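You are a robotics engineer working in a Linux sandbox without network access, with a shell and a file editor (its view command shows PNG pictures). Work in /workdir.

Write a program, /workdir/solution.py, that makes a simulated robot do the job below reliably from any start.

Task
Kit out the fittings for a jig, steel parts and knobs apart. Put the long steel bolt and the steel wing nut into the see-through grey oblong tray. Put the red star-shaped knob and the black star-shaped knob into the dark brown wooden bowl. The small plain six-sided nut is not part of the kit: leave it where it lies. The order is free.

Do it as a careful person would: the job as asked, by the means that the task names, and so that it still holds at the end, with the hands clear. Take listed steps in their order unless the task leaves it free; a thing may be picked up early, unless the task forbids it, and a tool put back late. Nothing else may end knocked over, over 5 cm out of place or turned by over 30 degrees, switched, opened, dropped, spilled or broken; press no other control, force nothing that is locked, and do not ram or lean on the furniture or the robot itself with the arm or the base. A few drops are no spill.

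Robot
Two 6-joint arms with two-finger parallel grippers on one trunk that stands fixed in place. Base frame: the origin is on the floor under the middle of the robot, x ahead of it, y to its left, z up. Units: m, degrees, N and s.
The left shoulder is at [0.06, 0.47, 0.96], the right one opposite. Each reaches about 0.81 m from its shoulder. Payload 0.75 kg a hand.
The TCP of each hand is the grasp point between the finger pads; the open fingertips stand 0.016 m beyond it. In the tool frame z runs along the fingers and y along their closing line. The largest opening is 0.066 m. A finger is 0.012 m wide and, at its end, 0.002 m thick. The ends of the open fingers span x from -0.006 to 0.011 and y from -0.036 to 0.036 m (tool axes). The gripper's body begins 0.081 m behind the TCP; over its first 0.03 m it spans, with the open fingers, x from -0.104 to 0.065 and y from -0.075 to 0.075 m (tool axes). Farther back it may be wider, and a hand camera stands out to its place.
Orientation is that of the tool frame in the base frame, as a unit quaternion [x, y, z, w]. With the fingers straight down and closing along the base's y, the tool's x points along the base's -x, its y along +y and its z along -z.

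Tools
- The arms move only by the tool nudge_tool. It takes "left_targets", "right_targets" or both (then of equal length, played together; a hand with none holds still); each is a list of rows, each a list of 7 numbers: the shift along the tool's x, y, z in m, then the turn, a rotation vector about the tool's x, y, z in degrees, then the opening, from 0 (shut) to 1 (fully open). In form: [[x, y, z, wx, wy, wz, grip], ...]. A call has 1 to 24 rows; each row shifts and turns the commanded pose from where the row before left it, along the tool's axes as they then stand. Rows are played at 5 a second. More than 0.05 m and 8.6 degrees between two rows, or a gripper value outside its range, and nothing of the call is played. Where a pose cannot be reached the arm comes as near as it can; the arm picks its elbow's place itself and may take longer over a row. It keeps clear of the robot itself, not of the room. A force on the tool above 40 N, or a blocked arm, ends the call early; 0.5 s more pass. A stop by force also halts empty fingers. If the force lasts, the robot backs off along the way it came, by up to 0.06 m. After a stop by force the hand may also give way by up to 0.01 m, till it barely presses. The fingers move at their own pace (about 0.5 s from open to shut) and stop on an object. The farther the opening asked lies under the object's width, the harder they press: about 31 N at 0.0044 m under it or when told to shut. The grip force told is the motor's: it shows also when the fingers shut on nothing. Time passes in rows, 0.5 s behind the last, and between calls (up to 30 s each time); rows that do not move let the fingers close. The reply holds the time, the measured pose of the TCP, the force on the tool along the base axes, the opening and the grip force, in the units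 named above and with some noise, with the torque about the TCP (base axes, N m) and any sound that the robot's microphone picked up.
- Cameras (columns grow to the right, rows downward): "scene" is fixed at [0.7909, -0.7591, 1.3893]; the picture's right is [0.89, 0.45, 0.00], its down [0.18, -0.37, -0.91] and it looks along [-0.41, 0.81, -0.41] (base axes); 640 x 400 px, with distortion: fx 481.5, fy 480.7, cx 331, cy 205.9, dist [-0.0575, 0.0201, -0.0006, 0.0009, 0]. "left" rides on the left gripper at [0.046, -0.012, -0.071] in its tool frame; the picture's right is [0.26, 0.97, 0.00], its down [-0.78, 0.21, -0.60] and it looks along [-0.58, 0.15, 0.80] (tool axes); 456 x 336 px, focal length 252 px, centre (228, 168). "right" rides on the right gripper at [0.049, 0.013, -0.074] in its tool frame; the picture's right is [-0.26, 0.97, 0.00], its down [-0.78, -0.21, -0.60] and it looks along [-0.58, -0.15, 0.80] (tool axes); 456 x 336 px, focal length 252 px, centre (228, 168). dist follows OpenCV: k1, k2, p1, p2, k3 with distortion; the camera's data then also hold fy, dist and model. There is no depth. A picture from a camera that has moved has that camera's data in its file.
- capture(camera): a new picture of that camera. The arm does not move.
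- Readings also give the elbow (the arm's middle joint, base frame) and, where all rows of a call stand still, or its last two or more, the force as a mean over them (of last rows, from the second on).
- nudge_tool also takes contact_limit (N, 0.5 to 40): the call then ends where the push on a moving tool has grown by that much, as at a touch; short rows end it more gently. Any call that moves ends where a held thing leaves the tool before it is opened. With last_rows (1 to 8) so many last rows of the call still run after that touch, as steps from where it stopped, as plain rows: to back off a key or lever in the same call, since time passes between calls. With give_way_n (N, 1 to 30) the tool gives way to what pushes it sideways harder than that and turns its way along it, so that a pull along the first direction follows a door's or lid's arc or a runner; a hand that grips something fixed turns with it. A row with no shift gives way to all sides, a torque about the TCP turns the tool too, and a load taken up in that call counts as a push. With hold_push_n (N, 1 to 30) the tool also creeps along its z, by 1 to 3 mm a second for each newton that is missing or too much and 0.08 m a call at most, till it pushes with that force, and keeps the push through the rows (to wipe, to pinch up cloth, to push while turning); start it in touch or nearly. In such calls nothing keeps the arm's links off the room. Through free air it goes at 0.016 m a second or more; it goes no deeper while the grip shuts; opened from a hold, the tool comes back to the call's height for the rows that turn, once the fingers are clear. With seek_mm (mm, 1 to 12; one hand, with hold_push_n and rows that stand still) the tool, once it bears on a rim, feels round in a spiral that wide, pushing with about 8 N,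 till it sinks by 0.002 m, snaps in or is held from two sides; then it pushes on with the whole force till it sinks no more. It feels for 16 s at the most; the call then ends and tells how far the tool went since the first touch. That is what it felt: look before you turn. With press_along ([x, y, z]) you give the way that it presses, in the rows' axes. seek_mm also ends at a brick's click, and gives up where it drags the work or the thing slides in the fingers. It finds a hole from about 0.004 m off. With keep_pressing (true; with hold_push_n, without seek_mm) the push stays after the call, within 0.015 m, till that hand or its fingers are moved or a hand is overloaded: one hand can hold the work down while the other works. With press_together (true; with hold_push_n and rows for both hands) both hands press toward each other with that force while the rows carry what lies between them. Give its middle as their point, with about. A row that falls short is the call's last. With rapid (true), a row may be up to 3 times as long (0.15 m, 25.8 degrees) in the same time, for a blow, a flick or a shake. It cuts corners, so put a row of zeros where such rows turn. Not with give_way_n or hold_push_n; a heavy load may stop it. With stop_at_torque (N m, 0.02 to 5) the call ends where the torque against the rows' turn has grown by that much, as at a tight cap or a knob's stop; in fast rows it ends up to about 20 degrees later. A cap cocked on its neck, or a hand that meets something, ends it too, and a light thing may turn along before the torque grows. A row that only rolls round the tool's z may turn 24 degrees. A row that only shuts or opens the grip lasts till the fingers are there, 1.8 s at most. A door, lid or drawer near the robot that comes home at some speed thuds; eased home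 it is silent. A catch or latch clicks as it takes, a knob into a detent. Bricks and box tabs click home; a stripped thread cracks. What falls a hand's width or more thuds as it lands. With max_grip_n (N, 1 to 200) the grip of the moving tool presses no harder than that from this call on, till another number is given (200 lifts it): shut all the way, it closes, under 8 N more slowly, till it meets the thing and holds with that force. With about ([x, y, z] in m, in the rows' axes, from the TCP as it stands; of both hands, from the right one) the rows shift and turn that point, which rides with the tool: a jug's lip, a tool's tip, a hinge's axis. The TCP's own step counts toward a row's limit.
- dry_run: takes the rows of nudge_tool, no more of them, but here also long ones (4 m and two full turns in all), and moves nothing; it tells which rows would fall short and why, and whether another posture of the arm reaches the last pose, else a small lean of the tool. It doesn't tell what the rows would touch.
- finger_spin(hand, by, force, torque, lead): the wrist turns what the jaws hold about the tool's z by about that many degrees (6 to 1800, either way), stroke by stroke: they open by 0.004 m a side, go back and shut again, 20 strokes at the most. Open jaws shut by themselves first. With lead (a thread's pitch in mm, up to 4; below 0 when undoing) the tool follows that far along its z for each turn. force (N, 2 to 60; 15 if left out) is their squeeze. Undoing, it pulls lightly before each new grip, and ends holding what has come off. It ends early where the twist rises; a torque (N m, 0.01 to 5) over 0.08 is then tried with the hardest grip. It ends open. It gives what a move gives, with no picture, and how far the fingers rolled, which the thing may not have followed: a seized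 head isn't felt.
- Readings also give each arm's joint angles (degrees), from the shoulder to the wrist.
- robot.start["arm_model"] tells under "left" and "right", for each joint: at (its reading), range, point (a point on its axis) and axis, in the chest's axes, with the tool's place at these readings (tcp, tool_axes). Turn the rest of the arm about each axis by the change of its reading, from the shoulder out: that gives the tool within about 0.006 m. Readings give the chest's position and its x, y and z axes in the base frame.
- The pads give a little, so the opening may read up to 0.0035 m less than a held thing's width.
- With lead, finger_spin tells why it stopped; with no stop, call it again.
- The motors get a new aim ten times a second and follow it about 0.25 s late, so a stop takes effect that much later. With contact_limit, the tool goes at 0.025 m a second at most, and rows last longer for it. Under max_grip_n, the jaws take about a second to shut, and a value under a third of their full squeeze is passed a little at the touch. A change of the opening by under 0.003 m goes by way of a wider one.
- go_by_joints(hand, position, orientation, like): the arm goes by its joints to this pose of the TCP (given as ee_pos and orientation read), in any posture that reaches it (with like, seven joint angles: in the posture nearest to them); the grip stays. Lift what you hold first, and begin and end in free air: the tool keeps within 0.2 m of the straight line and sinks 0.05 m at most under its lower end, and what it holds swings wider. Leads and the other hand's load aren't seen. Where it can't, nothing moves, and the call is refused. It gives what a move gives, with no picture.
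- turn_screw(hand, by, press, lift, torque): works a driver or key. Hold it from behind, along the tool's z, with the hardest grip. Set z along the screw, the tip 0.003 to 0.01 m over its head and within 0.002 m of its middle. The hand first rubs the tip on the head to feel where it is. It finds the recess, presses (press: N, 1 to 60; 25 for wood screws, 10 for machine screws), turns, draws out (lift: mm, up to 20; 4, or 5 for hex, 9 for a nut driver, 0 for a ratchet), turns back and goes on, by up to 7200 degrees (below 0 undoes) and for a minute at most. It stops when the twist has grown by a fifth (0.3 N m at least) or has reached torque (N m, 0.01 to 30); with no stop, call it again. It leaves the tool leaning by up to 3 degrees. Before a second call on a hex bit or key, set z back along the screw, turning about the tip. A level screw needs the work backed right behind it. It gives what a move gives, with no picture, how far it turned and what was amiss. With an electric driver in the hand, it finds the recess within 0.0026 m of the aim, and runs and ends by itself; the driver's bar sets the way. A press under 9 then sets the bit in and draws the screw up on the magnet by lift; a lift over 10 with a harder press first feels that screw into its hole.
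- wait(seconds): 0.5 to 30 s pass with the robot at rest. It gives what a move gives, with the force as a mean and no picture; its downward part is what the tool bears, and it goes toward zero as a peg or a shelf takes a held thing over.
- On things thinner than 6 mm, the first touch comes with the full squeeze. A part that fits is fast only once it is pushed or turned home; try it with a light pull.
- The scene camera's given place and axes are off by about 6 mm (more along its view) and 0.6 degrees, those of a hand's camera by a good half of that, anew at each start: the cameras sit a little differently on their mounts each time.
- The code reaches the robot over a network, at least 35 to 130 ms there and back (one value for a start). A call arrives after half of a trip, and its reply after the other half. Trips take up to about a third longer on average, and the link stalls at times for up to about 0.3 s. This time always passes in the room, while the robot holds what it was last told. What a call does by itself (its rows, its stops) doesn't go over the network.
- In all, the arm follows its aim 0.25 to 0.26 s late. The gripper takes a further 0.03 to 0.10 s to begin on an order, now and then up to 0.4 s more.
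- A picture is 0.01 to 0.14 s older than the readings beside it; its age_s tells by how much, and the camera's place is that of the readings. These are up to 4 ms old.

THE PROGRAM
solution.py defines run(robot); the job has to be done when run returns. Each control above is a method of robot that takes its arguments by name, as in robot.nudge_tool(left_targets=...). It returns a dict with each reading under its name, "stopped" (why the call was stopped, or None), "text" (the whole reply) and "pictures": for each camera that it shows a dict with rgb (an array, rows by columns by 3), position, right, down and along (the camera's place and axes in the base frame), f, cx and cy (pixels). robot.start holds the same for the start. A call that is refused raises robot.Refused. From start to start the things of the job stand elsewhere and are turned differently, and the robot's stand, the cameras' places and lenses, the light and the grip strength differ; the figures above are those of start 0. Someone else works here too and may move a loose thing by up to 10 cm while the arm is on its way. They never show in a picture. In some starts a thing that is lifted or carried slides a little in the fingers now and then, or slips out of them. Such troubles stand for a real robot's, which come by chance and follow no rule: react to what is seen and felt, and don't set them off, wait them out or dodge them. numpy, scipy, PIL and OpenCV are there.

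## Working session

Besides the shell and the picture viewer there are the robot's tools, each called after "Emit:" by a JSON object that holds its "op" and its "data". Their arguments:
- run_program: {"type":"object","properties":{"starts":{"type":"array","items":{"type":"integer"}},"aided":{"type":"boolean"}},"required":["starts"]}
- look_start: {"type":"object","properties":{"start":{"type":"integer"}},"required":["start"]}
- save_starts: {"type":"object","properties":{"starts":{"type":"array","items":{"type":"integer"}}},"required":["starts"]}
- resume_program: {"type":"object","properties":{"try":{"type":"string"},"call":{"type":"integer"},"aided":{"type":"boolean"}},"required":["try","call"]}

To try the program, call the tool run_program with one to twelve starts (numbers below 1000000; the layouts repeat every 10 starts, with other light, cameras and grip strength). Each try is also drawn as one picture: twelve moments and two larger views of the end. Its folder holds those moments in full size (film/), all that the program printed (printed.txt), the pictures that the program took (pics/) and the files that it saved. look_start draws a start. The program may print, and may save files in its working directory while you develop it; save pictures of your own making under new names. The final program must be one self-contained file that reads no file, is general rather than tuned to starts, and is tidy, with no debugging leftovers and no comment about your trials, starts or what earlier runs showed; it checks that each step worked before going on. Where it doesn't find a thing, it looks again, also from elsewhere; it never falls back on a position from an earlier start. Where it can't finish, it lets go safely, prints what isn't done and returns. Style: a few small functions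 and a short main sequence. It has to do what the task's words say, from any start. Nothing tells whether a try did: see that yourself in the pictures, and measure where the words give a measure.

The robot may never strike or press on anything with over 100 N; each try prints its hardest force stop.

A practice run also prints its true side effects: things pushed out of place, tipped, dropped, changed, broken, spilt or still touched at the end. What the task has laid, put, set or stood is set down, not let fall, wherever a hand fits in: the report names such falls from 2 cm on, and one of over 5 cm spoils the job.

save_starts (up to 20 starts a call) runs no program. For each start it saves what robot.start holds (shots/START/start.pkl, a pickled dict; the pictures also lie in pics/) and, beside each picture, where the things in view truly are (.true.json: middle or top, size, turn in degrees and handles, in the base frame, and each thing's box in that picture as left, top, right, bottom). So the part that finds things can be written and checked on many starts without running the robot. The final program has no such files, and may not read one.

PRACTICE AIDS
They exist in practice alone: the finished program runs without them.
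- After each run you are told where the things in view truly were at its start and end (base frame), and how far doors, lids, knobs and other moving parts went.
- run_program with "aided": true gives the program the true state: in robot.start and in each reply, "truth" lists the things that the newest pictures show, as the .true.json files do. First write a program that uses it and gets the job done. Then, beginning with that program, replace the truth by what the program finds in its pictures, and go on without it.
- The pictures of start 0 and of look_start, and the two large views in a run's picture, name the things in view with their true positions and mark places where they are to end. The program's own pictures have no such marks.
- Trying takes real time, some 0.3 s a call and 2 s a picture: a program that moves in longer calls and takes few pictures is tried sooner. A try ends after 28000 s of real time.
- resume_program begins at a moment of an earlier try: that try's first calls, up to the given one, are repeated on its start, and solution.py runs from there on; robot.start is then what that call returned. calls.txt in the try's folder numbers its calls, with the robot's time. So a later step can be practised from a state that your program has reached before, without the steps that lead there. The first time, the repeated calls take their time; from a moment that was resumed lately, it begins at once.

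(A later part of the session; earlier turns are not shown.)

```bash
cd /workdir && for s in 32 34; do echo == $s; grep -v "    go " runs/010_start$s/printed.txt | cut -c1-150 | head -110; done
```

```text
== 32
[34 48s] extent 0.338 -0.564 0.526
[34 48s]   cand tray 0 [ 0.508 -0.149  0.748  0.   ] 0.93/2.3
[34 48s]   cand bowl 0 [0.701 0.087 0.    0.   ] 0.91/2.5
[34 48s]   cand red knob 0 [0.566 0.233 0.    0.   ] 0.84/2.0
[34 48s]   cand black knob 0 [0.805 0.236 0.    0.   ] 0.70/2.4
[34 48s]   cand bolt 0 [ 0.692 -0.314  4.076  0.   ] 0.77/3.0
[34 48s]   cand wing nut 0 [ 0.764 -0.195  2.669  0.   ] 0.76/3.0
[34 48s]   cand nut 0 [ 0.331 -0.011  0.     0.   ] 0.48/3.0
[34 48s]   cand nut 0 [ 0.331 -0.011  0.     0.   ] 0.48/3.0
[34 48s]  grasp bolt right margin 3 tilt 36 heading 44 yaw 234 open 0.066 D 0.568
[40 87s]   follow tray [1.3 1.3 0.  0. ] 0.91/1.0
[41 87s]   follow bolt [ 8.   2.7 -1.4  0. ] 0.03/1.0
[41 87s]   cand bolt 0 [ 0.647 -0.305  4.314  0.   ] 0.72/0.5
bolt: it is not where it was
[46 94s]   cand bolt 0 [ 0.64  -0.299  3.765  0.   ] 0.78/1.0
[46 94s]  grasp bolt right margin 3 tilt 20 heading 31 yaw 216 open 0.066 D 0.564
[52 104s]   follow tray [1.3 3.9 0.  0. ] 0.90/1.0
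[53 104s]   follow bolt [0. 0. 0. 0.] 0.80/1.0
[55 107s]   follow bolt [0.  0.  0.7 0. ] 0.74/1.0
[57 110s]   follow bolt [0.  0.  0.7 0. ] 0.71/1.0
[62 115s]   follow bolt [0.  0.4 0.7 0. ] 0.71/1.0
[63 118s]  gripped bolt 0.0089 31.1 at [ 3.7  0.5 10. ]
[63 118s]  release cost 6.1 tilt 20 load [-0.026 -0.024  0.012] bottom 0.004 D 0.484 back 0.000 wide 0.003
[69 127s]   follow tray [2.6 3.2 0.  0. ] 0.92/1.0
[72 130s]   follow tray [ 0.   0.  -1.4  0. ] 0.93/0.8
[81 140s]  confirm bolt 0 [0. 1. 2.] 0.50/1.0
[81 140s]   follow tray [0.  2.6 0.7 0. ] 0.95/1.0
[81 140s]  grasp wing nut right margin 3 tilt 60 heading 6 yaw 153 open 0.066 D 0.589
[88 151s]   follow tray [ 2.6  0.  -1.4  0. ] 0.91/1.0
[89 151s]   follow wing nut [-4.3 -1.   2.9  0. ] 0.80/1.0
[91 154s]   follow wing nut [-1.9  0.   0.   0. ] 0.76/1.0
[93 156s]   follow wing nut [-1.9  0.   0.   0. ] 0.69/1.0
[95 157s]   follow wing nut [1. 0. 0. 0.] 0.63/0.6
[96 159s]  gripped wing nut 0.0017 30.7 at [ 8.1  0.4 12.1]
wing nut: the grip missed it
[105 171s]   cand wing nut 0 [ 0.77  -0.194  0.124  0.   ] 0.83/1.0
[105 171s]  grasp wing nut right margin 3 tilt 60 heading 16 yaw 7 open 0.066 D 0.588
[112 182s]   follow tray [ 2.6  0.  -1.4  0. ] 0.91/1.0
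[113 182s]   follow wing nut [-1.4  0.  -1.4  0. ] 0.84/1.0
[115 186s]   follow wing nut [0.5 0.  0.  0. ] 0.79/1.0
[117 188s]   follow wing nut [-1.4 -0.5  1.4  0. ] 0.71/1.0
[122 192s]   follow wing nut [0. 0. 0. 0.] 0.62/0.8
[123 194s]  gripped wing nut 0.0117 31.1 at [ 7.7 -0.1 11.1]
[123 194s]  release cost 9.4 tilt 40 load [0.047 0.029 0.014] bottom 0.004 D 0.508 back 0.000 wide -0.000
[128 203s]   follow tray [ 2.6  0.  -1.4  0. ] 0.94/0.9
[131 206s]   follow tray [ 2.6  0.  -1.4  0. ] 0.92/0.4
[142 219s]  confirm wing nut 0 [-2.  0.  2.] 0.60/1.0
[142 219s]   follow tray [-1.9 -1.3 -1.1  0. ] 0.96/0.2
[142 219s]   cand tray 0 [ 0.507 -0.147  0.742  0.   ] 0.96/0.2
wing nut: it is not seen in the tray
[146 225s]   cand tray 0 [ 0.511 -0.145  0.735  0.   ] 0.95/1.0
[159 246s]   inside wing nut 0 [ 0.554 -0.116  0.298  0.002] 0.54/3.0
[159 246s]   inside wing nut 0 [ 4.940e-01 -2.570e-01  2.218e+00  2.000e-03] 0.36/1.0
[159 246s]   inside wing nut 0 [ 0.539 -0.051  0.425  0.002] 0.25/3.0
[159 246s]   inside wing nut 1 [ 6.210e-01 -1.120e-01  2.195e+00  2.000e-03] 0.25/3.0
[162 253s]  confirm wing nut 0 [ 0. -1.  0.] 0.53/1.0
[162 253s]   follow tray [-4.5 -1.9  0.4  0. ] 0.96/0.2
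[162 253s]  grasp red knob left margin 3 tilt 46 heading -25 yaw 0 open 0.066 D 0.440
[168 262s]   follow bowl [-2.7 -2.3  0.   0. ] 0.93/1.0
[169 262s]   follow red knob [-1.1  0.   0.   0. ] 0.86/1.0
[171 266s]   follow red knob [ 0.  -0.6  0.   0. ] 0.84/1.0
[173 269s]   follow red knob [-0.6  0.6  0.   0. ] 0.83/1.0
[175 271s]   follow red knob [0. 0. 0. 0.] 0.83/1.0
[176 272s]  gripped red knob 0.0066 30.8 at [4.  1.  8.5]
[176 272s]  release cost 20.7 tilt 56 load [-0.019  0.012  0.038] bottom 0.022 D 0.574 back 0.006 wide -0.001
[180 280s]   follow bowl [-3.2 -2.7  0.   0. ] 0.87/1.0
[183 284s]   follow bowl [-3.2 -1.8  0.   0. ] 0.85/0.8
[191 293s]  confirm red knob 0 [ 7.  1. 10.] 0.87/0.6
[191 293s]   follow bowl [-4.6  1.8  0.   0. ] 0.89/0.9
[191 293s]  grasp black knob left margin 3 tilt 70 heading -17 yaw 0 open 0.066 D 0.594
[198 302s]   follow bowl [ 1.8 -4.6  0.   0. ] 0.87/1.0
[199 302s]   follow black knob [-2.9  0.   0.   0. ] 0.86/1.0
[201 306s]   follow black knob [-1.1  0.   0.   0. ] 0.70/1.0
[203 308s]   follow black knob [-2.3  0.6  0.   0. ] 0.43/1.0
[203 308s]   cand black knob 0 [0.791 0.238 0.    0.   ] 0.42/1.0
black knob: it is not where it was
[212 320s]   cand black knob 0 [0.8   0.237 0.    0.   ] 0.81/1.0
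[212 320s]  grasp black knob left margin 3 tilt 70 heading -17 yaw 0 open 0.066 D 0.590
[219 330s]   follow bowl [ 2.7 -3.6  0.   0. ] 0.86/1.0
[220 330s]   follow black knob [0. 0. 0. 0.] 0.84/1.0
[223 334s]   follow black knob [-0.6  0.   0.   0. ] 0.68/1.0
[225 336s]   follow black knob [-5.2  1.2  0.   0. ] 0.53/1.0
[231 342s]   follow black knob [0. 0. 0. 0.] 0.32/0.8
black knob: it is not where it was
[242 355s]   cand black knob 0 [0.803 0.237 0.    0.   ] 0.85/1.0
[242 355s]  grasp black knob left margin 3 tilt 70 heading -17 yaw 0 open 0.066 D 0.592
[248 364s]   follow bowl [ 2.3 -4.1  0.   0. ] 0.87/1.0
[249 364s]   follow black knob [-1.1 -0.6  0.   0. ] 0.85/1.0
[251 367s]   follow black knob [0. 0. 0. 0.] 0.70/1.0
[253 369s]   follow black knob [-5.2  1.2  0.   0. ] 0.45/1.0
[258 374s]   follow black knob [-1.7  0.   0.   0. ] 0.27/0.7
black knob: it is not where it was
[266 384s]   cand black knob 0 [0.8   0.237 0.    0.   ] 0.82/1.0
[266 384s]  grasp black knob left margin 3 tilt 70 heading -17 yaw 0 open 0.066 D 0.590
[272 394s]   follow bowl [ 1.8 -4.1  0.   0. ] 0.87/1.0
[273 394s]   follow black knob [-1.1  0.   0.   0. ] 0.83/1.0
[276 399s]   follow black knob [-0.6  0.   0.   0. ] 0.70/1.0
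[278 400s]   follow black knob [-3.4  0.6  0.   0. ] 0.47/1.0
[281 403s]   follow black knob [0. 0. 0. 0.] 0.19/0.8
black knob: it is not where it was
[290 415s]   cand black knob 0 [0.802 0.237 0.    0.   ] 0.83/1.0
[290 415s]  grasp black knob left margin 3 tilt 70 heading -17 yaw 0 open 0.066 D 0.592
[296 425s]   follow bowl [ 1.8 -3.6  0.   0. ] 0.87/1.0
[297 425s]   follow black knob [-1.1  0.   0.   0. ] 0.86/1.0
[299 429s]   follow black knob [0. 0. 0. 0.] 0.73/1.0
[301 431s]   follow black knob [-2.3  0.   0.   0. ] 0.52/1.0
[303 432s]   follow black knob [-2.9  1.2  0.   0. ] 0.19/0.8
black knob: it is not where it was
[312 444s]   cand black knob 0 [0.803 0.237 0.    0.   ] 0.83/1.0
[312 444s]  grasp black knob left margin 3 tilt 70 heading -17 yaw 0 open 0.066 D 0.593
== 34
[34 47s] extent 0.329 -0.584 0.539
[34 47s]   cand tray 0 [ 0.447 -0.259  2.031  0.   ] 0.89/2.7
[34 47s]   cand bowl 0 [ 0.402 -0.04   0.     0.   ] 0.68/2.6
[34 47s]   cand red knob 0 [0.368 0.183 0.    0.   ] 0.81/2.8
[34 47s]   cand black knob 0 [0.499 0.171 0.    0.   ] 0.72/2.9
[34 47s]   cand nut 0 [ 0.601 -0.109  0.     0.   ] 0.81/2.9
[34 47s]   cand wing nut 0 [ 0.604 -0.257  2.543  0.   ] 0.74/3.0
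[34 47s]   cand bolt 0 [ 0.398 -0.403  5.435  0.   ] 0.60/2.9
[34 47s]  grasp bolt right margin 3 tilt 10 heading -44 yaw 311 open 0.066 D 0.375
[40 82s]   follow tray [-0.6  0.   0.   0. ] 0.93/1.0
[41 82s]   follow bolt [0. 0. 0. 0.] 0.64/1.0
[43 86s]   follow bolt [-0.9  0.   1.4  0. ] 0.61/1.0
[45 89s]   follow bolt [ 4.  -4.4 -1.4  0. ] 0.62/1.0
[47 91s]   follow bolt [ 0.4  0.  -0.7  0. ] 0.61/1.0
[48 94s]  gripped bolt 0.0084 33.2 at [ 3.5  0.5 11.1]
[48 94s]  release cost 5.9 tilt 8 load [ 0.016 -0.032  0.012] bottom 0.004 D 0.452 back 0.000 wide 0.004
[52 102s]   follow tray [0. 0. 0. 0.] 0.93/1.0
[55 105s]   follow tray [ 0.  -0.6  0.   0. ] 0.94/0.8
[64 115s]  confirm bolt 0 [ 0. -2.  2.] 0.25/1.0
[64 115s]   follow tray [-7.1  0.   0.4  0. ] 0.94/0.6
bolt: it is not seen in the tray
[75 132s]   inside bolt 0 [ 4.100e-01 -1.730e-01  3.616e+00  2.000e-03] 0.51/1.0
[85 148s]   inside bolt 0 [ 0.387 -0.184  0.473  0.002] 0.50/1.0
[90 156s]   cand wing nut 1 [ 0.321 -0.097  4.637  0.   ] 0.43/0.0
[90 156s]   cand wing nut 0 [ 0.321 -0.048  2.069  0.   ] 0.45/0.0
[93 162s]   cand bolt 0 [ 0.373 -0.15   1.871  0.   ] 0.61/0.2
[93 162s]   cand wing nut 1 [ 0.321 -0.097  4.637  0.   ] 0.43/0.0
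[93 162s]   cand wing nut 0 [ 0.321 -0.048  2.069  0.   ] 0.45/0.0
[96 168s]   cand bolt 0 [ 0.373 -0.15   1.871  0.   ] 0.61/0.2
[96 168s]   cand wing nut 1 [ 0.321 -0.097  4.637  0.   ] 0.43/0.0
[96 168s]   cand wing nut 0 [ 0.321 -0.048  2.069  0.   ] 0.45/0.0
[96 168s]   inside bolt 0 [ 0.386 -0.185  0.448  0.002] 0.32/2.5
[96 168s]   inside bolt 0 [ 4.270e-01 -1.650e-01  3.641e+00  2.000e-03] 0.31/3.0
[106 183s]   cand wing nut 0 [ 0.32  -0.129  1.619  0.   ] 0.55/0.3
[110 192s]   cand wing nut 0 [ 0.32  -0.129  1.619  0.   ] 0.55/0.3
[137 245s]   cand wing nut 1 [ 0.331 -0.099  5.984  0.   ] 0.48/0.6
[137 245s]   cand wing nut 0 [0.326 0.069 1.796 0.   ] 0.61/0.1
[137 245s]   cand wing nut 0 [ 0.321 -0.161  1.17   0.   ] 0.48/0.1
[141 251s]   cand wing nut 1 [ 0.331 -0.099  5.984  0.   ] 0.48/0.6
[141 251s]   cand wing nut 0 [0.324 0.069 1.944 0.   ] 0.61/0.1
[141 251s]   cand wing nut 0 [ 0.321 -0.161  1.17   0.   ] 0.48/0.1
[144 257s]   cand wing nut 1 [ 0.333 -0.097  3.838  0.   ] 0.49/0.5
[144 257s]   cand wing nut 0 [ 0.321 -0.161  1.17   0.   ] 0.48/0.1
[164 291s]   cand wing nut 1 [0.325 0.556 1.546 0.   ] 0.59/0.1
[164 291s]   cand bolt 0 [0.329 0.329 1.496 0.   ] 0.56/0.1
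[167 296s]   cand wing nut 1 [0.325 0.556 1.546 0.   ] 0.59/0.1
[167 296s]   cand bolt 0 [0.329 0.329 1.496 0.   ] 0.56/0.1
bolt: the bolt is nowhere to be seen
[178 315s]  grasp wing nut right margin 3 tilt 22 heading -29 yaw 146 open 0.066 D 0.566
[184 329s]   follow tray [ 3.9  0.  -0.7  0. ] 0.92/1.0
[185 329s]   follow wing nut [0.  0.  1.4 0. ] 0.82/1.0
[187 333s]   follow wing nut [-0.5  0.   0.   0. ] 0.79/1.0
[189 337s]   follow wing nut [0. 0. 0. 0.] 0.69/1.0
[198 348s]   follow wing nut [0. 0. 0. 0.] 0.70/1.0
[199 352s]  gripped wing nut 0.0114 32.9 at [ 4.6 -0.2 15.4]
[199 352s]  release cost 6.3 tilt 20 load [ 0.027 -0.027  0.013] bottom 0.004 D 0.418 back 0.000 wide 0.006
[203 359s]   follow tray [0.6 3.9 0.7 0. ] 0.91/1.0
[208 364s]   follow tray [ 5.1 -1.3 -0.7  0. ] 0.94/0.8
[219 377s]  confirm wing nut 0 [-5. 10.  2.] 0.50/1.0
[219 377s]   follow tray [ 0.6  0.  -0.7  0. ] 0.93/0.6
[219 377s]  grasp red knob left margin 3 tilt 22 heading -43 yaw 0 open 0.066 D 0.397
[225 389s]   follow bowl [-1.8 -0.5  0.   0. ] 0.85/1.0
[226 389s]   follow red knob [-0.6 -1.7  0.   0. ] 0.85/1.0
[229 395s]   follow red knob [-0.6  1.1  0.   0. ] 0.84/1.0
[231 399s]   follow red knob [0. 0. 0. 0.] 0.85/1.0
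[233 402s]   follow red knob [ 0.  -0.6  0.   0. ] 0.84/1.0
[234 406s]  gripped red knob 0.0066 33.0 at [ 2.8 -1.1  9.3]
[236 408s]  release cost 15.0 tilt 32 load [ 0.002 -0.022  0.026] bottom 0.010 D 0.564 back 0.005 wide 0.020
[240 417s]   follow bowl [-0.9  0.9  0.   0. ] 0.80/1.0
[243 420s]   follow bowl [0.5 2.3 0.  0. ] 0.75/0.6
[253 432s]  confirm red knob 0 [-6. 14. 10.] 0.92/1.0
[253 432s]   follow bowl [-3.6  2.7  0.   0. ] 0.88/0.9
[253 432s]  grasp black knob left margin 3 tilt 20 heading -34 yaw 0 open 0.066 D 0.504
[258 441s]   follow bowl [ 2.3 -2.7  0.   0. ] 0.77/1.0
[259 441s]   follow black knob [0.6 1.2 0.  0. ] 0.86/1.0
[261 445s]   follow black knob [ 0.  -0.6  0.   0. ] 0.87/1.0
[263 449s]   follow black knob [0.  0.6 0.  0. ] 0.86/1.0
[265 452s]   follow black knob [0. 0. 0. 0.] 0.84/1.0
[266 455s]  gripped black knob 0.0065 32.9 at [ 3.4 -0.6  8.4]
[266 455s]  release cost 21.3 tilt 32 load [-0.017  0.024  0.035] bottom 0.018 D 0.510 back 0.000 wide 0.000
[270 465s]   follow bowl [ 2.3 -2.7  0.   0. ] 0.72/1.0
[274 469s]   follow bowl [ 1.8 -3.2  0.   0. ] 0.66/0.9
[281 478s]  confirm black knob 1 [ 3.  4. 24.] 0.75/0.9
[281 478s]   follow bowl [0.5 0.  0.  0. ] 0.78/0.9
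[294 502s]   cand wing nut 0 [ 0.318 -0.403  0.945  0.   ] 0.35/0.1
[294 502s]   inside bolt 0 [ 4.070e-01 -1.750e-01  3.591e+00  2.000e-03] 0.47/1.0
[304 523s]   cand wing nut 0 [ 0.446 -0.362 -0.45   0.   ] 0.32/3.0
[304 523s]   inside bolt 0 [ 0.387 -0.185  0.486  0.002] 0.50/1.0
[309 532s]   cand nut 0 [ 0.321 -0.098  0.     0.   ] 0.40/0.1
[309 532s]   cand wing nut 1 [ 0.313 -0.044  1.87   0.   ] 0.43/0.0
[313 539s]   cand nut 0 [ 0.321 -0.098  0.     0.   ] 0.40/0.1
[313 539s]   cand wing nut 1 [ 0.313 -0.044  1.87   0.   ] 0.43/0.0
[317 547s]   cand nut 0 [ 0.321 -0.098  0.     0.   ] 0.40/0.1
[317 547s]   cand wing nut 1 [ 0.313 -0.044  1.87   0.   ] 0.43/0.0
[317 547s]   inside bolt 0 [ 4.340e-01 -1.610e-01  3.641e+00  2.000e-03] 0.38/2.9
[317 547s]   inside bolt 0 [ 0.384 -0.187  0.449  0.002] 0.35/2.4
[326 564s]   cand bolt 0 [ 0.315 -0.142  1.523  0.   ] 0.32/0.2
[329 572s]   cand bolt 0 [ 0.315 -0.142  1.523  0.   ] 0.32/0.2
[357 633s]   cand wing nut 1 [ 0.332 -0.1    5.91   0.   ] 0.47/0.6
[357 633s]   cand wing nut 0 [0.326 0.074 1.745 0.   ] 0.60/0.1
[357 633s]   cand wing nut 0 [ 0.322 -0.164  1.446  0.   ] 0.46/0.1
[360 639s]   cand wing nut 1 [ 0.332 -0.1    5.91   0.   ] 0.47/0.6
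[360 639s]   cand wing nut 0 [0.326 0.074 1.745 0.   ] 0.60/0.1
[360 639s]   cand wing nut 0 [ 0.322 -0.164  1.446  0.   ] 0.46/0.1
[363 646s]   cand wing nut 1 [ 0.332 -0.1    5.91   0.   ] 0.47/0.6
[363 646s]   cand wing nut 0 [ 0.322 -0.163  1.446  0.   ] 0.46/0.1
[384 685s]   cand wing nut 1 [0.327 0.555 1.396 0.   ] 0.57/0.1
[384 685s]   cand bolt 0 [0.327 0.325 1.446 0.   ] 0.57/0.1
[387 691s]   cand wing nut 1 [0.327 0.555 1.396 0.   ] 0.57/0.1
[387 691s]   cand bolt 0 [0.327 0.325 1.446 0.   ] 0.57/0.1
```

```bash
cd /workdir && for s in 30 31 33 35 36 37; do echo == $s; grep -v "    go " runs/010_start$s/printed.txt | cut -c1-150 | grep -v "follow\|confirm\|The "| tail -n +9; done; cat replay.py e1.py r2.py
```

```text
== 30
[34 46s]   cand bolt 0 [0.737 0.211 5.534 0.   ] 0.52/3.0
[34 46s]   cand nut 0 [ 0.321 -0.101  0.     0.   ] 0.49/1.2
[34 46s]  grasp bolt right margin 3 tilt 20 heading -38 yaw 316 open 0.066 D 0.451
[54 97s]  gripped bolt 0.0085 32.9 at [ 5.3  0.3 10.9]
[54 97s]  release cost 6.2 tilt 20 load [-0.035  0.009  0.012] bottom 0.004 D 0.550 back 0.000 wide 0.004
[70 119s]  grasp wing nut right margin 3 tilt 22 heading 96 yaw 103 open 0.066 D 0.560
[83 138s]  gripped wing nut 0.0118 33.2 at [ 5.2  0.3 13.3]
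[83 138s]  release cost 6.8 tilt 28 load [0.021 0.007 0.013] bottom 0.004 D 0.564 back 0.000 wide 0.000
[103 162s]  grasp red knob left margin 3 tilt 22 heading -34 yaw 0 open 0.066 D 0.449
[117 183s]  gripped red knob 0.0062 32.8 at [4.6 0.1 7.9]
[117 183s]  release cost 14.9 tilt 32 load [ 0.016 -0.015  0.026] bottom 0.009 D 0.563 back 0.005 wide 0.022
[136 209s]  grasp black knob left margin 3 tilt 48 heading -26 yaw 156 open 0.066 D 0.568
[143 218s]   cand black knob 0 [0.73  0.208 0.    0.   ] 0.81/1.0
black knob: it is not where it was
[143 218s]  grasp black knob left margin 3 tilt 54 heading -21 yaw 0 open 0.066 D 0.569
[156 234s]  gripped black knob 0.0067 32.7 at [3.8 0.7 6.9]
[156 234s]  release cost 22.5 tilt 56 load [-0.013  0.018  0.039] bottom 0.025 D 0.462 back 0.000 wide -0.001
== 31
[34 46s]   cand nut 0 [0.742 0.064 0.    0.   ] 0.79/3.0
[34 46s]   cand wing nut 0 [ 0.611 -0.062  0.572  0.   ] 0.79/2.9
[34 46s]   cand bolt 0 [ 0.56  -0.318  1.62   0.   ] 0.71/2.9
[34 46s]   cand nut 0 [0.326 0.096 0.    0.   ] 0.43/2.0
[34 46s]   cand bolt 0 [ 0.705 -0.565  2.443  0.   ] 0.38/0.9
[34 46s]   cand wing nut 0 [ 0.644 -0.553  1.522  0.   ] 0.53/0.4
[34 46s]   cand nut 0 [ 0.627 -0.513  0.     0.   ] 0.49/0.2
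[34 46s]  grasp bolt right margin 3 tilt 20 heading 87 yaw 93 open 0.066 D 0.534
[48 94s]  gripped bolt 0.0087 26.9 at [ 4.7  0.2 10.5]
[48 94s]  release cost 6.2 tilt 20 load [-0.036  0.005  0.012] bottom 0.004 D 0.556 back 0.000 wide 0.004
[66 117s]  grasp wing nut right margin 3 tilt 40 heading 37 yaw 33 open 0.037 D 0.572
[80 136s]   cand wing nut 0 [ 0.607 -0.064  2.568  0.   ] 0.45/1.0
[80 136s]   cand bolt 0 [ 0.68  -0.133  5.461  0.   ] 0.39/0.4
[80 136s]   cand wing nut 0 [ 0.587 -0.017  3.044  0.   ] 0.38/0.3
wing nut: it is not where it was
[88 148s]   cand wing nut 0 [ 0.611 -0.063  0.623  0.   ] 0.85/1.0
[88 148s]  grasp wing nut right margin 3 tilt 40 heading 36 yaw 36 open 0.037 D 0.572
[103 169s]  gripped wing nut 0.0117 26.6 at [ 6.9  0.7 11.9]
[105 171s]  release cost 6.6 tilt 40 load [0.037 0.007 0.012] bottom 0.004 D 0.541 back 0.000 wide -0.002
[122 193s]  grasp red knob left margin 3 tilt 14 heading -35 yaw 0 open 0.066 D 0.436
[135 215s]  gripped red knob 0.0065 26.7 at [3.3 0.3 7.1]
[135 215s]  release cost 15.0 tilt 24 load [ 0.016 -0.015  0.025] bottom 0.009 D 0.460 back 0.000 wide 0.020
[149 238s]  grasp black knob left margin 3 tilt 22 heading -15 yaw 0 open 0.066 D 0.558
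[169 264s]  gripped black knob 0.0064 26.9 at [ 2.7 -1.   6.9]
[169 264s]  release cost 21.4 tilt 36 load [-0.017  0.024  0.035] bottom 0.017 D 0.386 back 0.000 wide -0.003
== 33
[34 46s]   cand nut 0 [ 0.328 -0.103  0.     0.   ] 0.40/2.0
[34 46s]  grasp bolt right margin 3 tilt 32 heading 26 yaw 206 open 0.066 D 0.454
[51 93s]  gripped bolt 0.0084 30.0 at [ 5.4  0.4 11. ]
[51 93s]  release cost 6.5 tilt 32 load [-0.036  0.012  0.012] bottom 0.004 D 0.558 back 0.000 wide -0.002
[68 114s]  grasp wing nut right margin 3 tilt 40 heading -23 yaw 126 open 0.066 D 0.576
[84 135s]  gripped wing nut 0.0134 30.4 at [ 7.5 -0.4 13. ]
[84 135s]  release cost 7.9 tilt 44 load [0.036 0.012 0.013] bottom 0.004 D 0.572 back 0.000 wide -0.008
[104 159s]  grasp red knob left margin 3 tilt 10 heading -22 yaw 0 open 0.066 D 0.510
[120 183s]  gripped red knob 0.0066 29.5 at [ 2.9 -0.9  7.4]
[121 184s]  release cost 15.0 tilt 20 load [ 0.01  -0.02   0.025] bottom 0.009 D 0.557 back 0.000 wide 0.020
[137 207s]  grasp black knob left margin 3 tilt 44 heading -24 yaw 0 open 0.066 D 0.565
[150 224s]  gripped black knob 0.0065 30.1 at [ 2.  -0.5  8.6]
[150 224s]  release cost 22.1 tilt 48 load [-0.027  0.012  0.038] bottom 0.023 D 0.414 back 0.000 wide -0.002
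== 35
[34 48s]   cand wing nut 0 [ 0.547 -0.298  1.048  0.   ] 0.72/1.9
[34 48s]   cand bolt 0 [ 0.473 -0.334  5.46   0.   ] 0.64/3.0
[34 48s]   cand wing nut 0 [ 0.355 -0.205  1.645  0.   ] 0.32/2.0
[34 48s]   cand wing nut 1 [ 0.423 -0.01   3.34   0.   ] 0.30/2.1
[34 48s]  grasp bolt right margin 3 tilt 18 heading -42 yaw 313 open 0.066 D 0.447
[49 98s]  gripped bolt 0.0087 27.5 at [ 3.  -0.2 10.4]
[50 98s]  release cost 6.3 tilt 16 load [-0.036 -0.001  0.012] bottom 0.004 D 0.561 back 0.000 wide 0.003
[69 125s]  grasp wing nut right margin 3 tilt 18 heading 59 yaw 60 open 0.066 D 0.508
[83 147s]  gripped wing nut 0.0121 27.4 at [ 5.4  0.6 12.6]
[83 147s]  release cost 6.9 tilt 20 load [0.    0.    0.013] bottom 0.004 D 0.562 back 0.000 wide -0.004
[100 169s]  grasp red knob left margin 3 tilt 14 heading -20 yaw 0 open 0.066 D 0.523
[114 193s]  gripped red knob 0.0067 27.7 at [ 2.8 -0.1  8.5]
[115 194s]  release cost 15.2 tilt 24 load [ 0.016 -0.015  0.026] bottom 0.010 D 0.562 back 0.005 wide 0.022
[132 220s]  grasp black knob left margin 3 tilt 22 heading -17 yaw 0 open 0.066 D 0.562
[149 244s]  gripped black knob 0.0066 28.0 at [3.1 0.4 8.7]
[149 244s]  release cost 21.5 tilt 36 load [-0.017  0.024  0.035] bottom 0.017 D 0.472 back 0.000 wide -0.001
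black knob: it is not seen in the bowl
[188 306s]   cand black knob 1 [0.477 0.083 0.997 0.   ] 0.58/2.0
== 36
[34 48s]   cand nut 0 [ 0.328 -0.053  0.     0.   ] 0.50/1.3
[34 48s]   cand bolt 0 [ 0.315 -0.104  2.38   0.   ] 0.46/1.0
[34 48s]  grasp bolt right margin 3 tilt 10 heading 59 yaw 239 open 0.066 D 0.384
[49 94s]  gripped bolt 0.0083 33.2 at [ 3.8  0.8 10. ]
[49 94s]  release cost 5.9 tilt 12 load [-0.031 -0.019  0.012] bottom 0.004 D 0.442 back 0.000 wide 0.003
[65 115s]  grasp wing nut right margin 3 tilt 18 heading -41 yaw 129 open 0.066 D 0.565
[78 137s]  gripped wing nut 0.0117 32.8 at [ 5.5 -0.3 13.3]
[78 137s]  release cost 6.4 tilt 20 load [0.031 0.019 0.013] bottom 0.004 D 0.475 back 0.000 wide 0.004
[94 159s]  grasp red knob left margin 3 tilt 10 heading -39 yaw 0 open 0.066 D 0.420
[113 186s]  gripped red knob 0.0062 32.8 at [3.3 1.2 8.4]
[114 187s]  release cost 14.4 tilt 16 load [ 0.016 -0.015  0.025] bottom 0.010 D 0.547 back 0.000 wide 0.020
[130 212s]  grasp black knob left margin 3 tilt 10 heading -37 yaw 0 open 0.066 D 0.531
[147 236s]  gripped black knob 0.0064 32.8 at [ 3.3 -0.4  8. ]
[147 236s]  release cost 21.3 tilt 24 load [-0.017  0.024  0.034] bottom 0.017 D 0.475 back 0.000 wide 0.002
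[159 254s]  release cost 19.6 tilt 8 load [-0.013  0.018  0.038] bottom 0.024 D 0.539 back 0.000 wide 0.018
[164 264s]  release cost 21.3 tilt 24 load [-0.022  0.018  0.034] bottom 0.017 D 0.481 back 0.000 wide 0.002
[175 279s]  release cost 19.6 tilt 4 load [-0.017  0.024  0.033] bottom 0.018 D 0.541 back 0.000 wide 0.006
[179 288s]  release cost 21.1 tilt 20 load [-0.017  0.024  0.036] bottom 0.019 D 0.489 back 0.000 wide 0.004
== 37
[34 46s]   cand wing nut 0 [ 0.597 -0.17   0.198  0.   ] 0.76/2.9
[34 46s]   cand bolt 0 [ 0.456 -0.299  2.668  0.   ] 0.71/3.0
[34 46s]   cand wing nut 0 [ 0.642 -0.419  2.343  0.   ] 0.33/1.7
[34 46s]   cand bolt 0 [ 0.572 -0.458  5.262  0.   ] 0.49/0.5
[34 46s]   cand wing nut 1 [ 0.317 -0.27   3.438  0.   ] 0.35/0.0
[34 46s]  grasp bolt right margin 3 tilt 10 heading -27 yaw 153 open 0.066 D 0.452
[44 84s]   cand nut 0 [ 0.414 -0.287  0.     0.   ] 0.71/0.6
[44 84s]   cand wing nut 1 [ 0.407 -0.407  5.609  0.   ] 0.49/0.2
bolt: it is not where it was
[52 97s]   cand bolt 0 [ 0.372 -0.272  2.693  0.   ] 0.70/0.5
[52 97s]   cand wing nut 0 [ 0.562 -0.439  3.068  0.   ] 0.42/0.3
[52 97s]   cand bolt 0 [ 0.472 -0.469  5.685  0.   ] 0.59/0.1
[52 97s]   cand bolt 0 [ 0.466 -0.446  1.021  0.   ] 0.56/0.1
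[52 97s]   cand bolt 0 [ 0.536 -0.427  5.785  0.   ] 0.40/0.1
[55 102s]   cand bolt 0 [ 0.37  -0.272  2.755  0.   ] 0.71/1.4
[55 102s]   cand bolt 0 [ 0.674 -0.415  6.034  0.   ] 0.51/0.5
[55 102s]   cand wing nut 1 [ 0.563 -0.425  6.959  0.   ] 0.46/0.4
[55 102s]   cand nut 0 [ 0.771 -0.425  0.     0.   ] 0.44/0.2
[55 102s]   cand bolt 0 [ 0.472 -0.469  5.685  0.   ] 0.59/0.1
[55 102s]   cand bolt 0 [ 0.464 -0.448  1.097  0.   ] 0.60/0.1
[55 102s]   cand bolt 0 [ 0.762 -0.402  2.043  0.   ] 0.41/0.1
[55 102s]  grasp bolt right margin 3 tilt 10 heading -17 yaw 158 open 0.066 D 0.395
[70 127s]  gripped bolt 0.0085 31.8 at [ 5.1  0.6 10.9]
[72 129s]  release cost 5.8 tilt 12 load [-0.006 -0.036  0.012] bottom 0.004 D 0.540 back 0.000 wide 0.004
[89 151s]  grasp wing nut right margin 3 tilt 24 heading 14 yaw 11 open 0.066 D 0.564
[105 174s]  gripped wing nut 0.0117 32.1 at [ 6.6  0.4 12.7]
[105 174s]  release cost 6.3 tilt 24 load [0.018 0.033 0.012] bottom 0.004 D 0.560 back 0.000 wide 0.004
[126 200s]  grasp red knob left margin 3 tilt 10 heading -14 yaw 0 open 0.066 D 0.473
[140 222s]  gripped red knob 0.0063 31.4 at [3.4 0.6 8.5]
[141 223s]  release cost 14.8 tilt 20 load [ 0.016 -0.015  0.025] bottom 0.009 D 0.541 back 0.000 wide 0.021
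[160 250s]  grasp black knob left margin 3 tilt 52 heading -18 yaw 0 open 0.066 D 0.571
[176 269s]  gripped black knob 0.0063 32.5 at [ 2.9 -0.1  6.5]
[177 270s]  release cost 22.4 tilt 48 load [-0.029  0.004  0.039] bottom 0.024 D 0.409 back 0.000 wide -0.002
import pickle,sys,time,glob
import numpy as np
np.set_printoptions(suppress=True,precision=2,linewidth=170)
def source(*files):
    g={}; exec(compile('\n'.join(open('src/'+f).read() for f in files),'src','exec'),g); return g
class Fake:
    def __init__(s,start): s.start=start
    def capture(s,camera): return s.next
def load(g,d):
    L=pickle.load(open(d+'/log.pkl','rb')); rb=Fake(L[0][2])
    arms={h:g['Arm'](rb,h) for h in('right','left')}; V=[]; T={}
    for i,(n,k,o) in enumerate(L[1:]):
        if 'left_ee_pos' in o:
            for a in arms.values(): a.reply=o
        if n=='capture' and k['camera']!='scene':
            rb.next=o; v=g['View'](arms[k['camera']],*([arms['left' if k['camera']=='right' else 'right']] if len(V)>=16 and arms['left'].tips is not None else [])); v.truth=[t for t in o.get('truth',[]) if 'size' in t]; v.call=i+1; V.append(v)
    return arms,V
RUNS=[f'runs/005_start{s}' for s in (0,1,2,3,5,6,7,8,9,14)]
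def loadcal(g,d):
    arms,V=load(g,d)
    for h,(e,t,b) in pickle.load(open(d+'/cal.pkl','rb')).items(): arms[h].errors,arms[h].tips,arms[h].bench_colour=e,t,b
    return load2(g,d,arms)
def load2(g,d,arms):
    L=pickle.load(open(d+'/log.pkl','rb')); rb=arms['left'].robot; V=[]
    for i,(n,k,o) in enumerate(L[1:]):
        if 'left_ee_pos' in o:
            for a in arms.values(): a.reply=o
        if n=='capture' and k['camera']!='scene':
            rb.next=o; v=g['View'](arms[k['camera']],*([arms['left' if k['camera']=='right' else 'right']] if len(V)>=16 and arms['left'].tips is not None else [])); v.truth=[t for t in o.get('truth',[]) if 'size' in t]; v.call=i+1; V.append(v)
    return arms,V
# evidence montage:  e1.py DIR out call:look[:x,y,turn] ...
from replay import *
import cv2,os
g=source('a_core.py','b_calib.py','c_see.py'); g['DEBUG']=print
def cal(d):
    if not os.path.exists(d+'/cal.pkl'):
        arms,V=load(g,d); S=V[:14]
        for a in arms.values(): a.bench_colour=np.median(np.vstack([v.log[v.on_bench] for v in S if v.arm is a]),0)
        g['calibrate'](list(arms.values()),S)
        pickle.dump({h:(a.errors,a.tips,a.bench_colour) for h,a in arms.items()},open(d+'/cal.pkl','wb'))
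    return loadcal(g,d)
if __name__=='__main__':
    arms,V=cal(sys.argv[1]); rows=[]
    print({h:np.exp(a.bench_colour) for h,a in arms.items()})
    for spec in sys.argv[3:]:
        c,look=spec.split(':'); v=next(v for v in V if v.call==int(c)); am,te=g['evidence'](v,look); l,w,r=v.tones()
        gr=lambda x:np.dstack([np.clip(x,0,255).astype('u1')]*3)
        e=gr(am*255); e[te==0]=(0,0,120)
        rows.append(np.hstack([cv2.putText(v.rgb[...,::-1].copy(),spec,(5,18),0,.6,(0,0,255),2),gr(128+w*400),e[...,::-1]]))
    cv2.imwrite(f'v/{sys.argv[2]}.png',np.vstack(rows))
import sys,glob,cv2,numpy as np
d,pat,out=sys.argv[1:4]; a,b=map(int,sys.argv[4:6]); cols=int(sys.argv[6]) if len(sys.argv)>6 else 4
fs=sorted(glob.glob(f'{d}/pics/*{pat}.png'))[a:b]
ims=[cv2.putText(cv2.resize(cv2.imread(f),(456,336)),f.split('/')[-1][:-4],(5,18),0,.6,(0,0,255),2) for f in fs]
while len(ims)%cols: ims.append(ims[0]*0)
cv2.imwrite(f'v/{out}.png',np.vstack([np.hstack(ims[i:i+cols]) for i in range(0,len(ims),cols)]))
```

```bash
cd /workdir && sed -i 's/S=V\[:14\]/S=V[:16]/' e1.py && python3 e1.py runs/010_start32 a 199:black 201:black 203:black 231:black
```

```text
{'right': array([163.09, 141.04, 123.11], dtype=float32), 'left': array([185.35, 159.9 , 140.41], dtype=float32)}
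```

View /workdir/v/a.png

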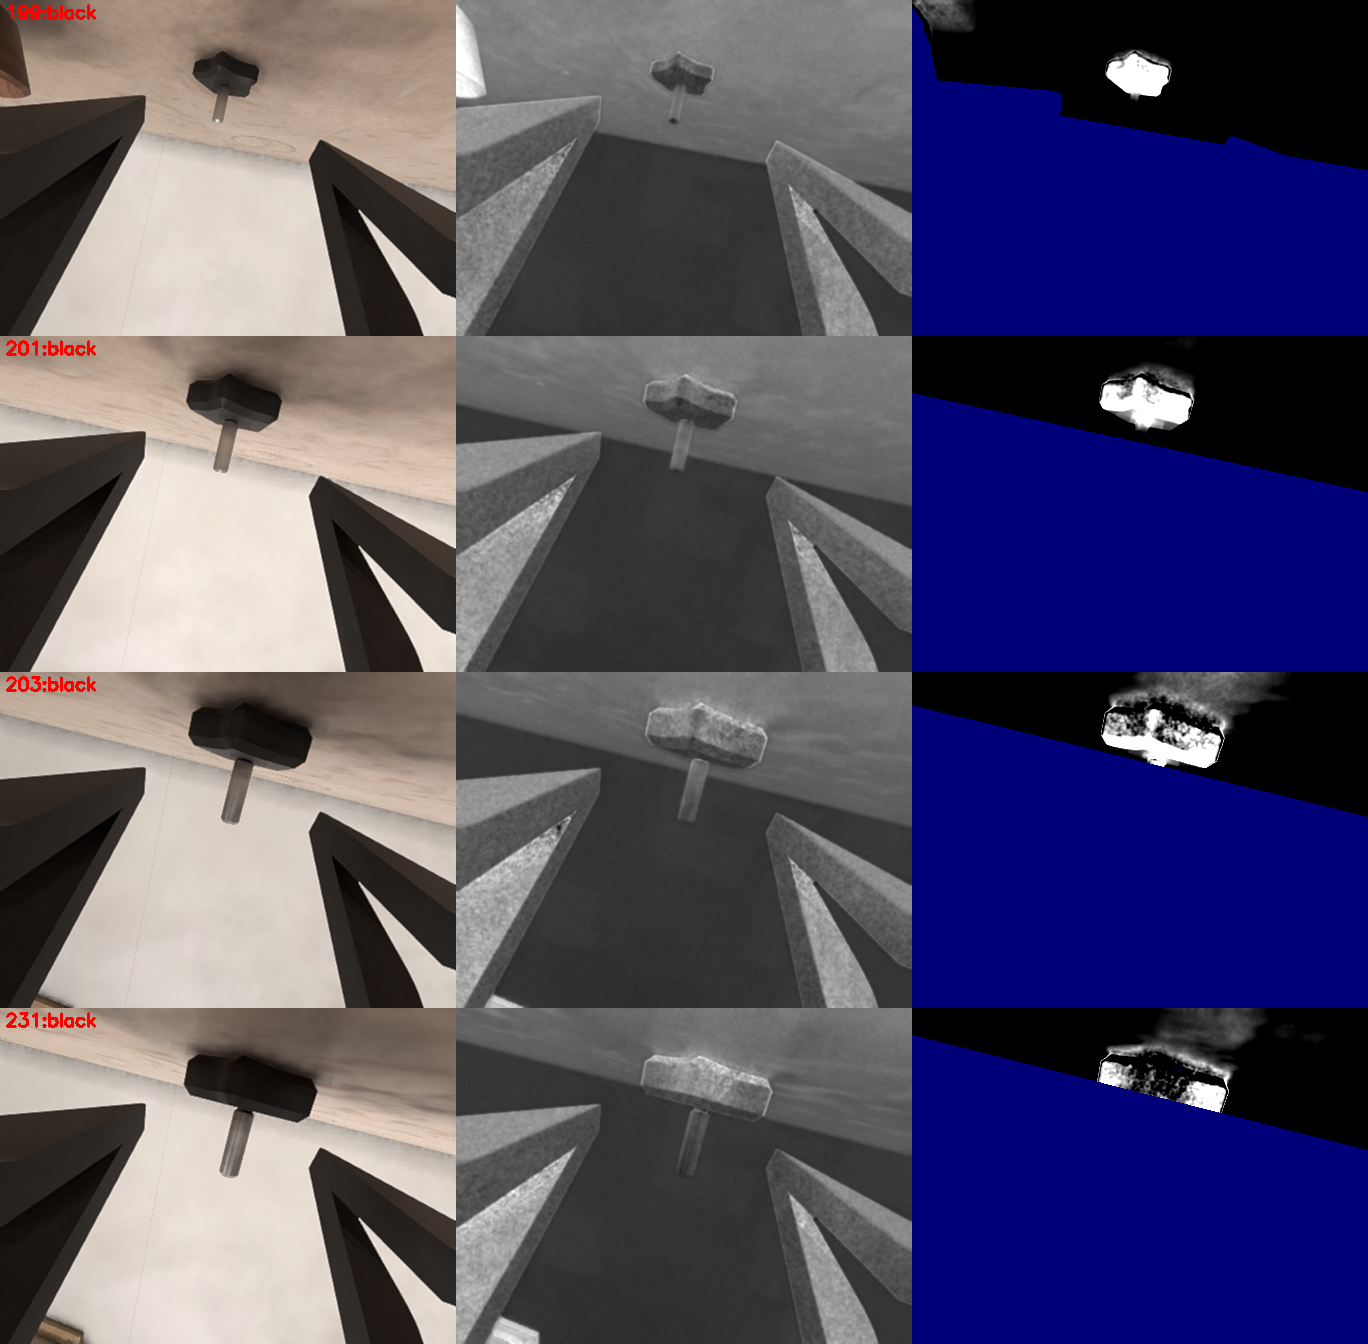

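```bash
cd /workdir && python3 e1.py runs/010_start34 a 64:steel 68:steel 71:steel 75:steel 219:steel 2>&1 | tail -3; grep -n "capture" runs/010_start34/calls.txt | sed -n 17,32p
```

```text
{'right': array([201.44, 179.4 , 169.26], dtype=float32), 'left': array([201.51, 178.19, 158.03], dtype=float32)}
40:40 82.1 s capture
41:41 82.3 s capture
43:43 85.9 s capture
45:45 88.7 s capture
47:47 91.1 s capture
52:52 101.7 s capture
55:55 104.8 s capture
64:64 115.0 s capture
68:68 120.6 s capture
71:71 125.0 s capture
75:75 132.1 s capture
79:79 138.4 s capture
82:82 142.8 s capture
85:85 148.5 s capture
90:90 156.6 s capture
93:93 161.7 s capture
```

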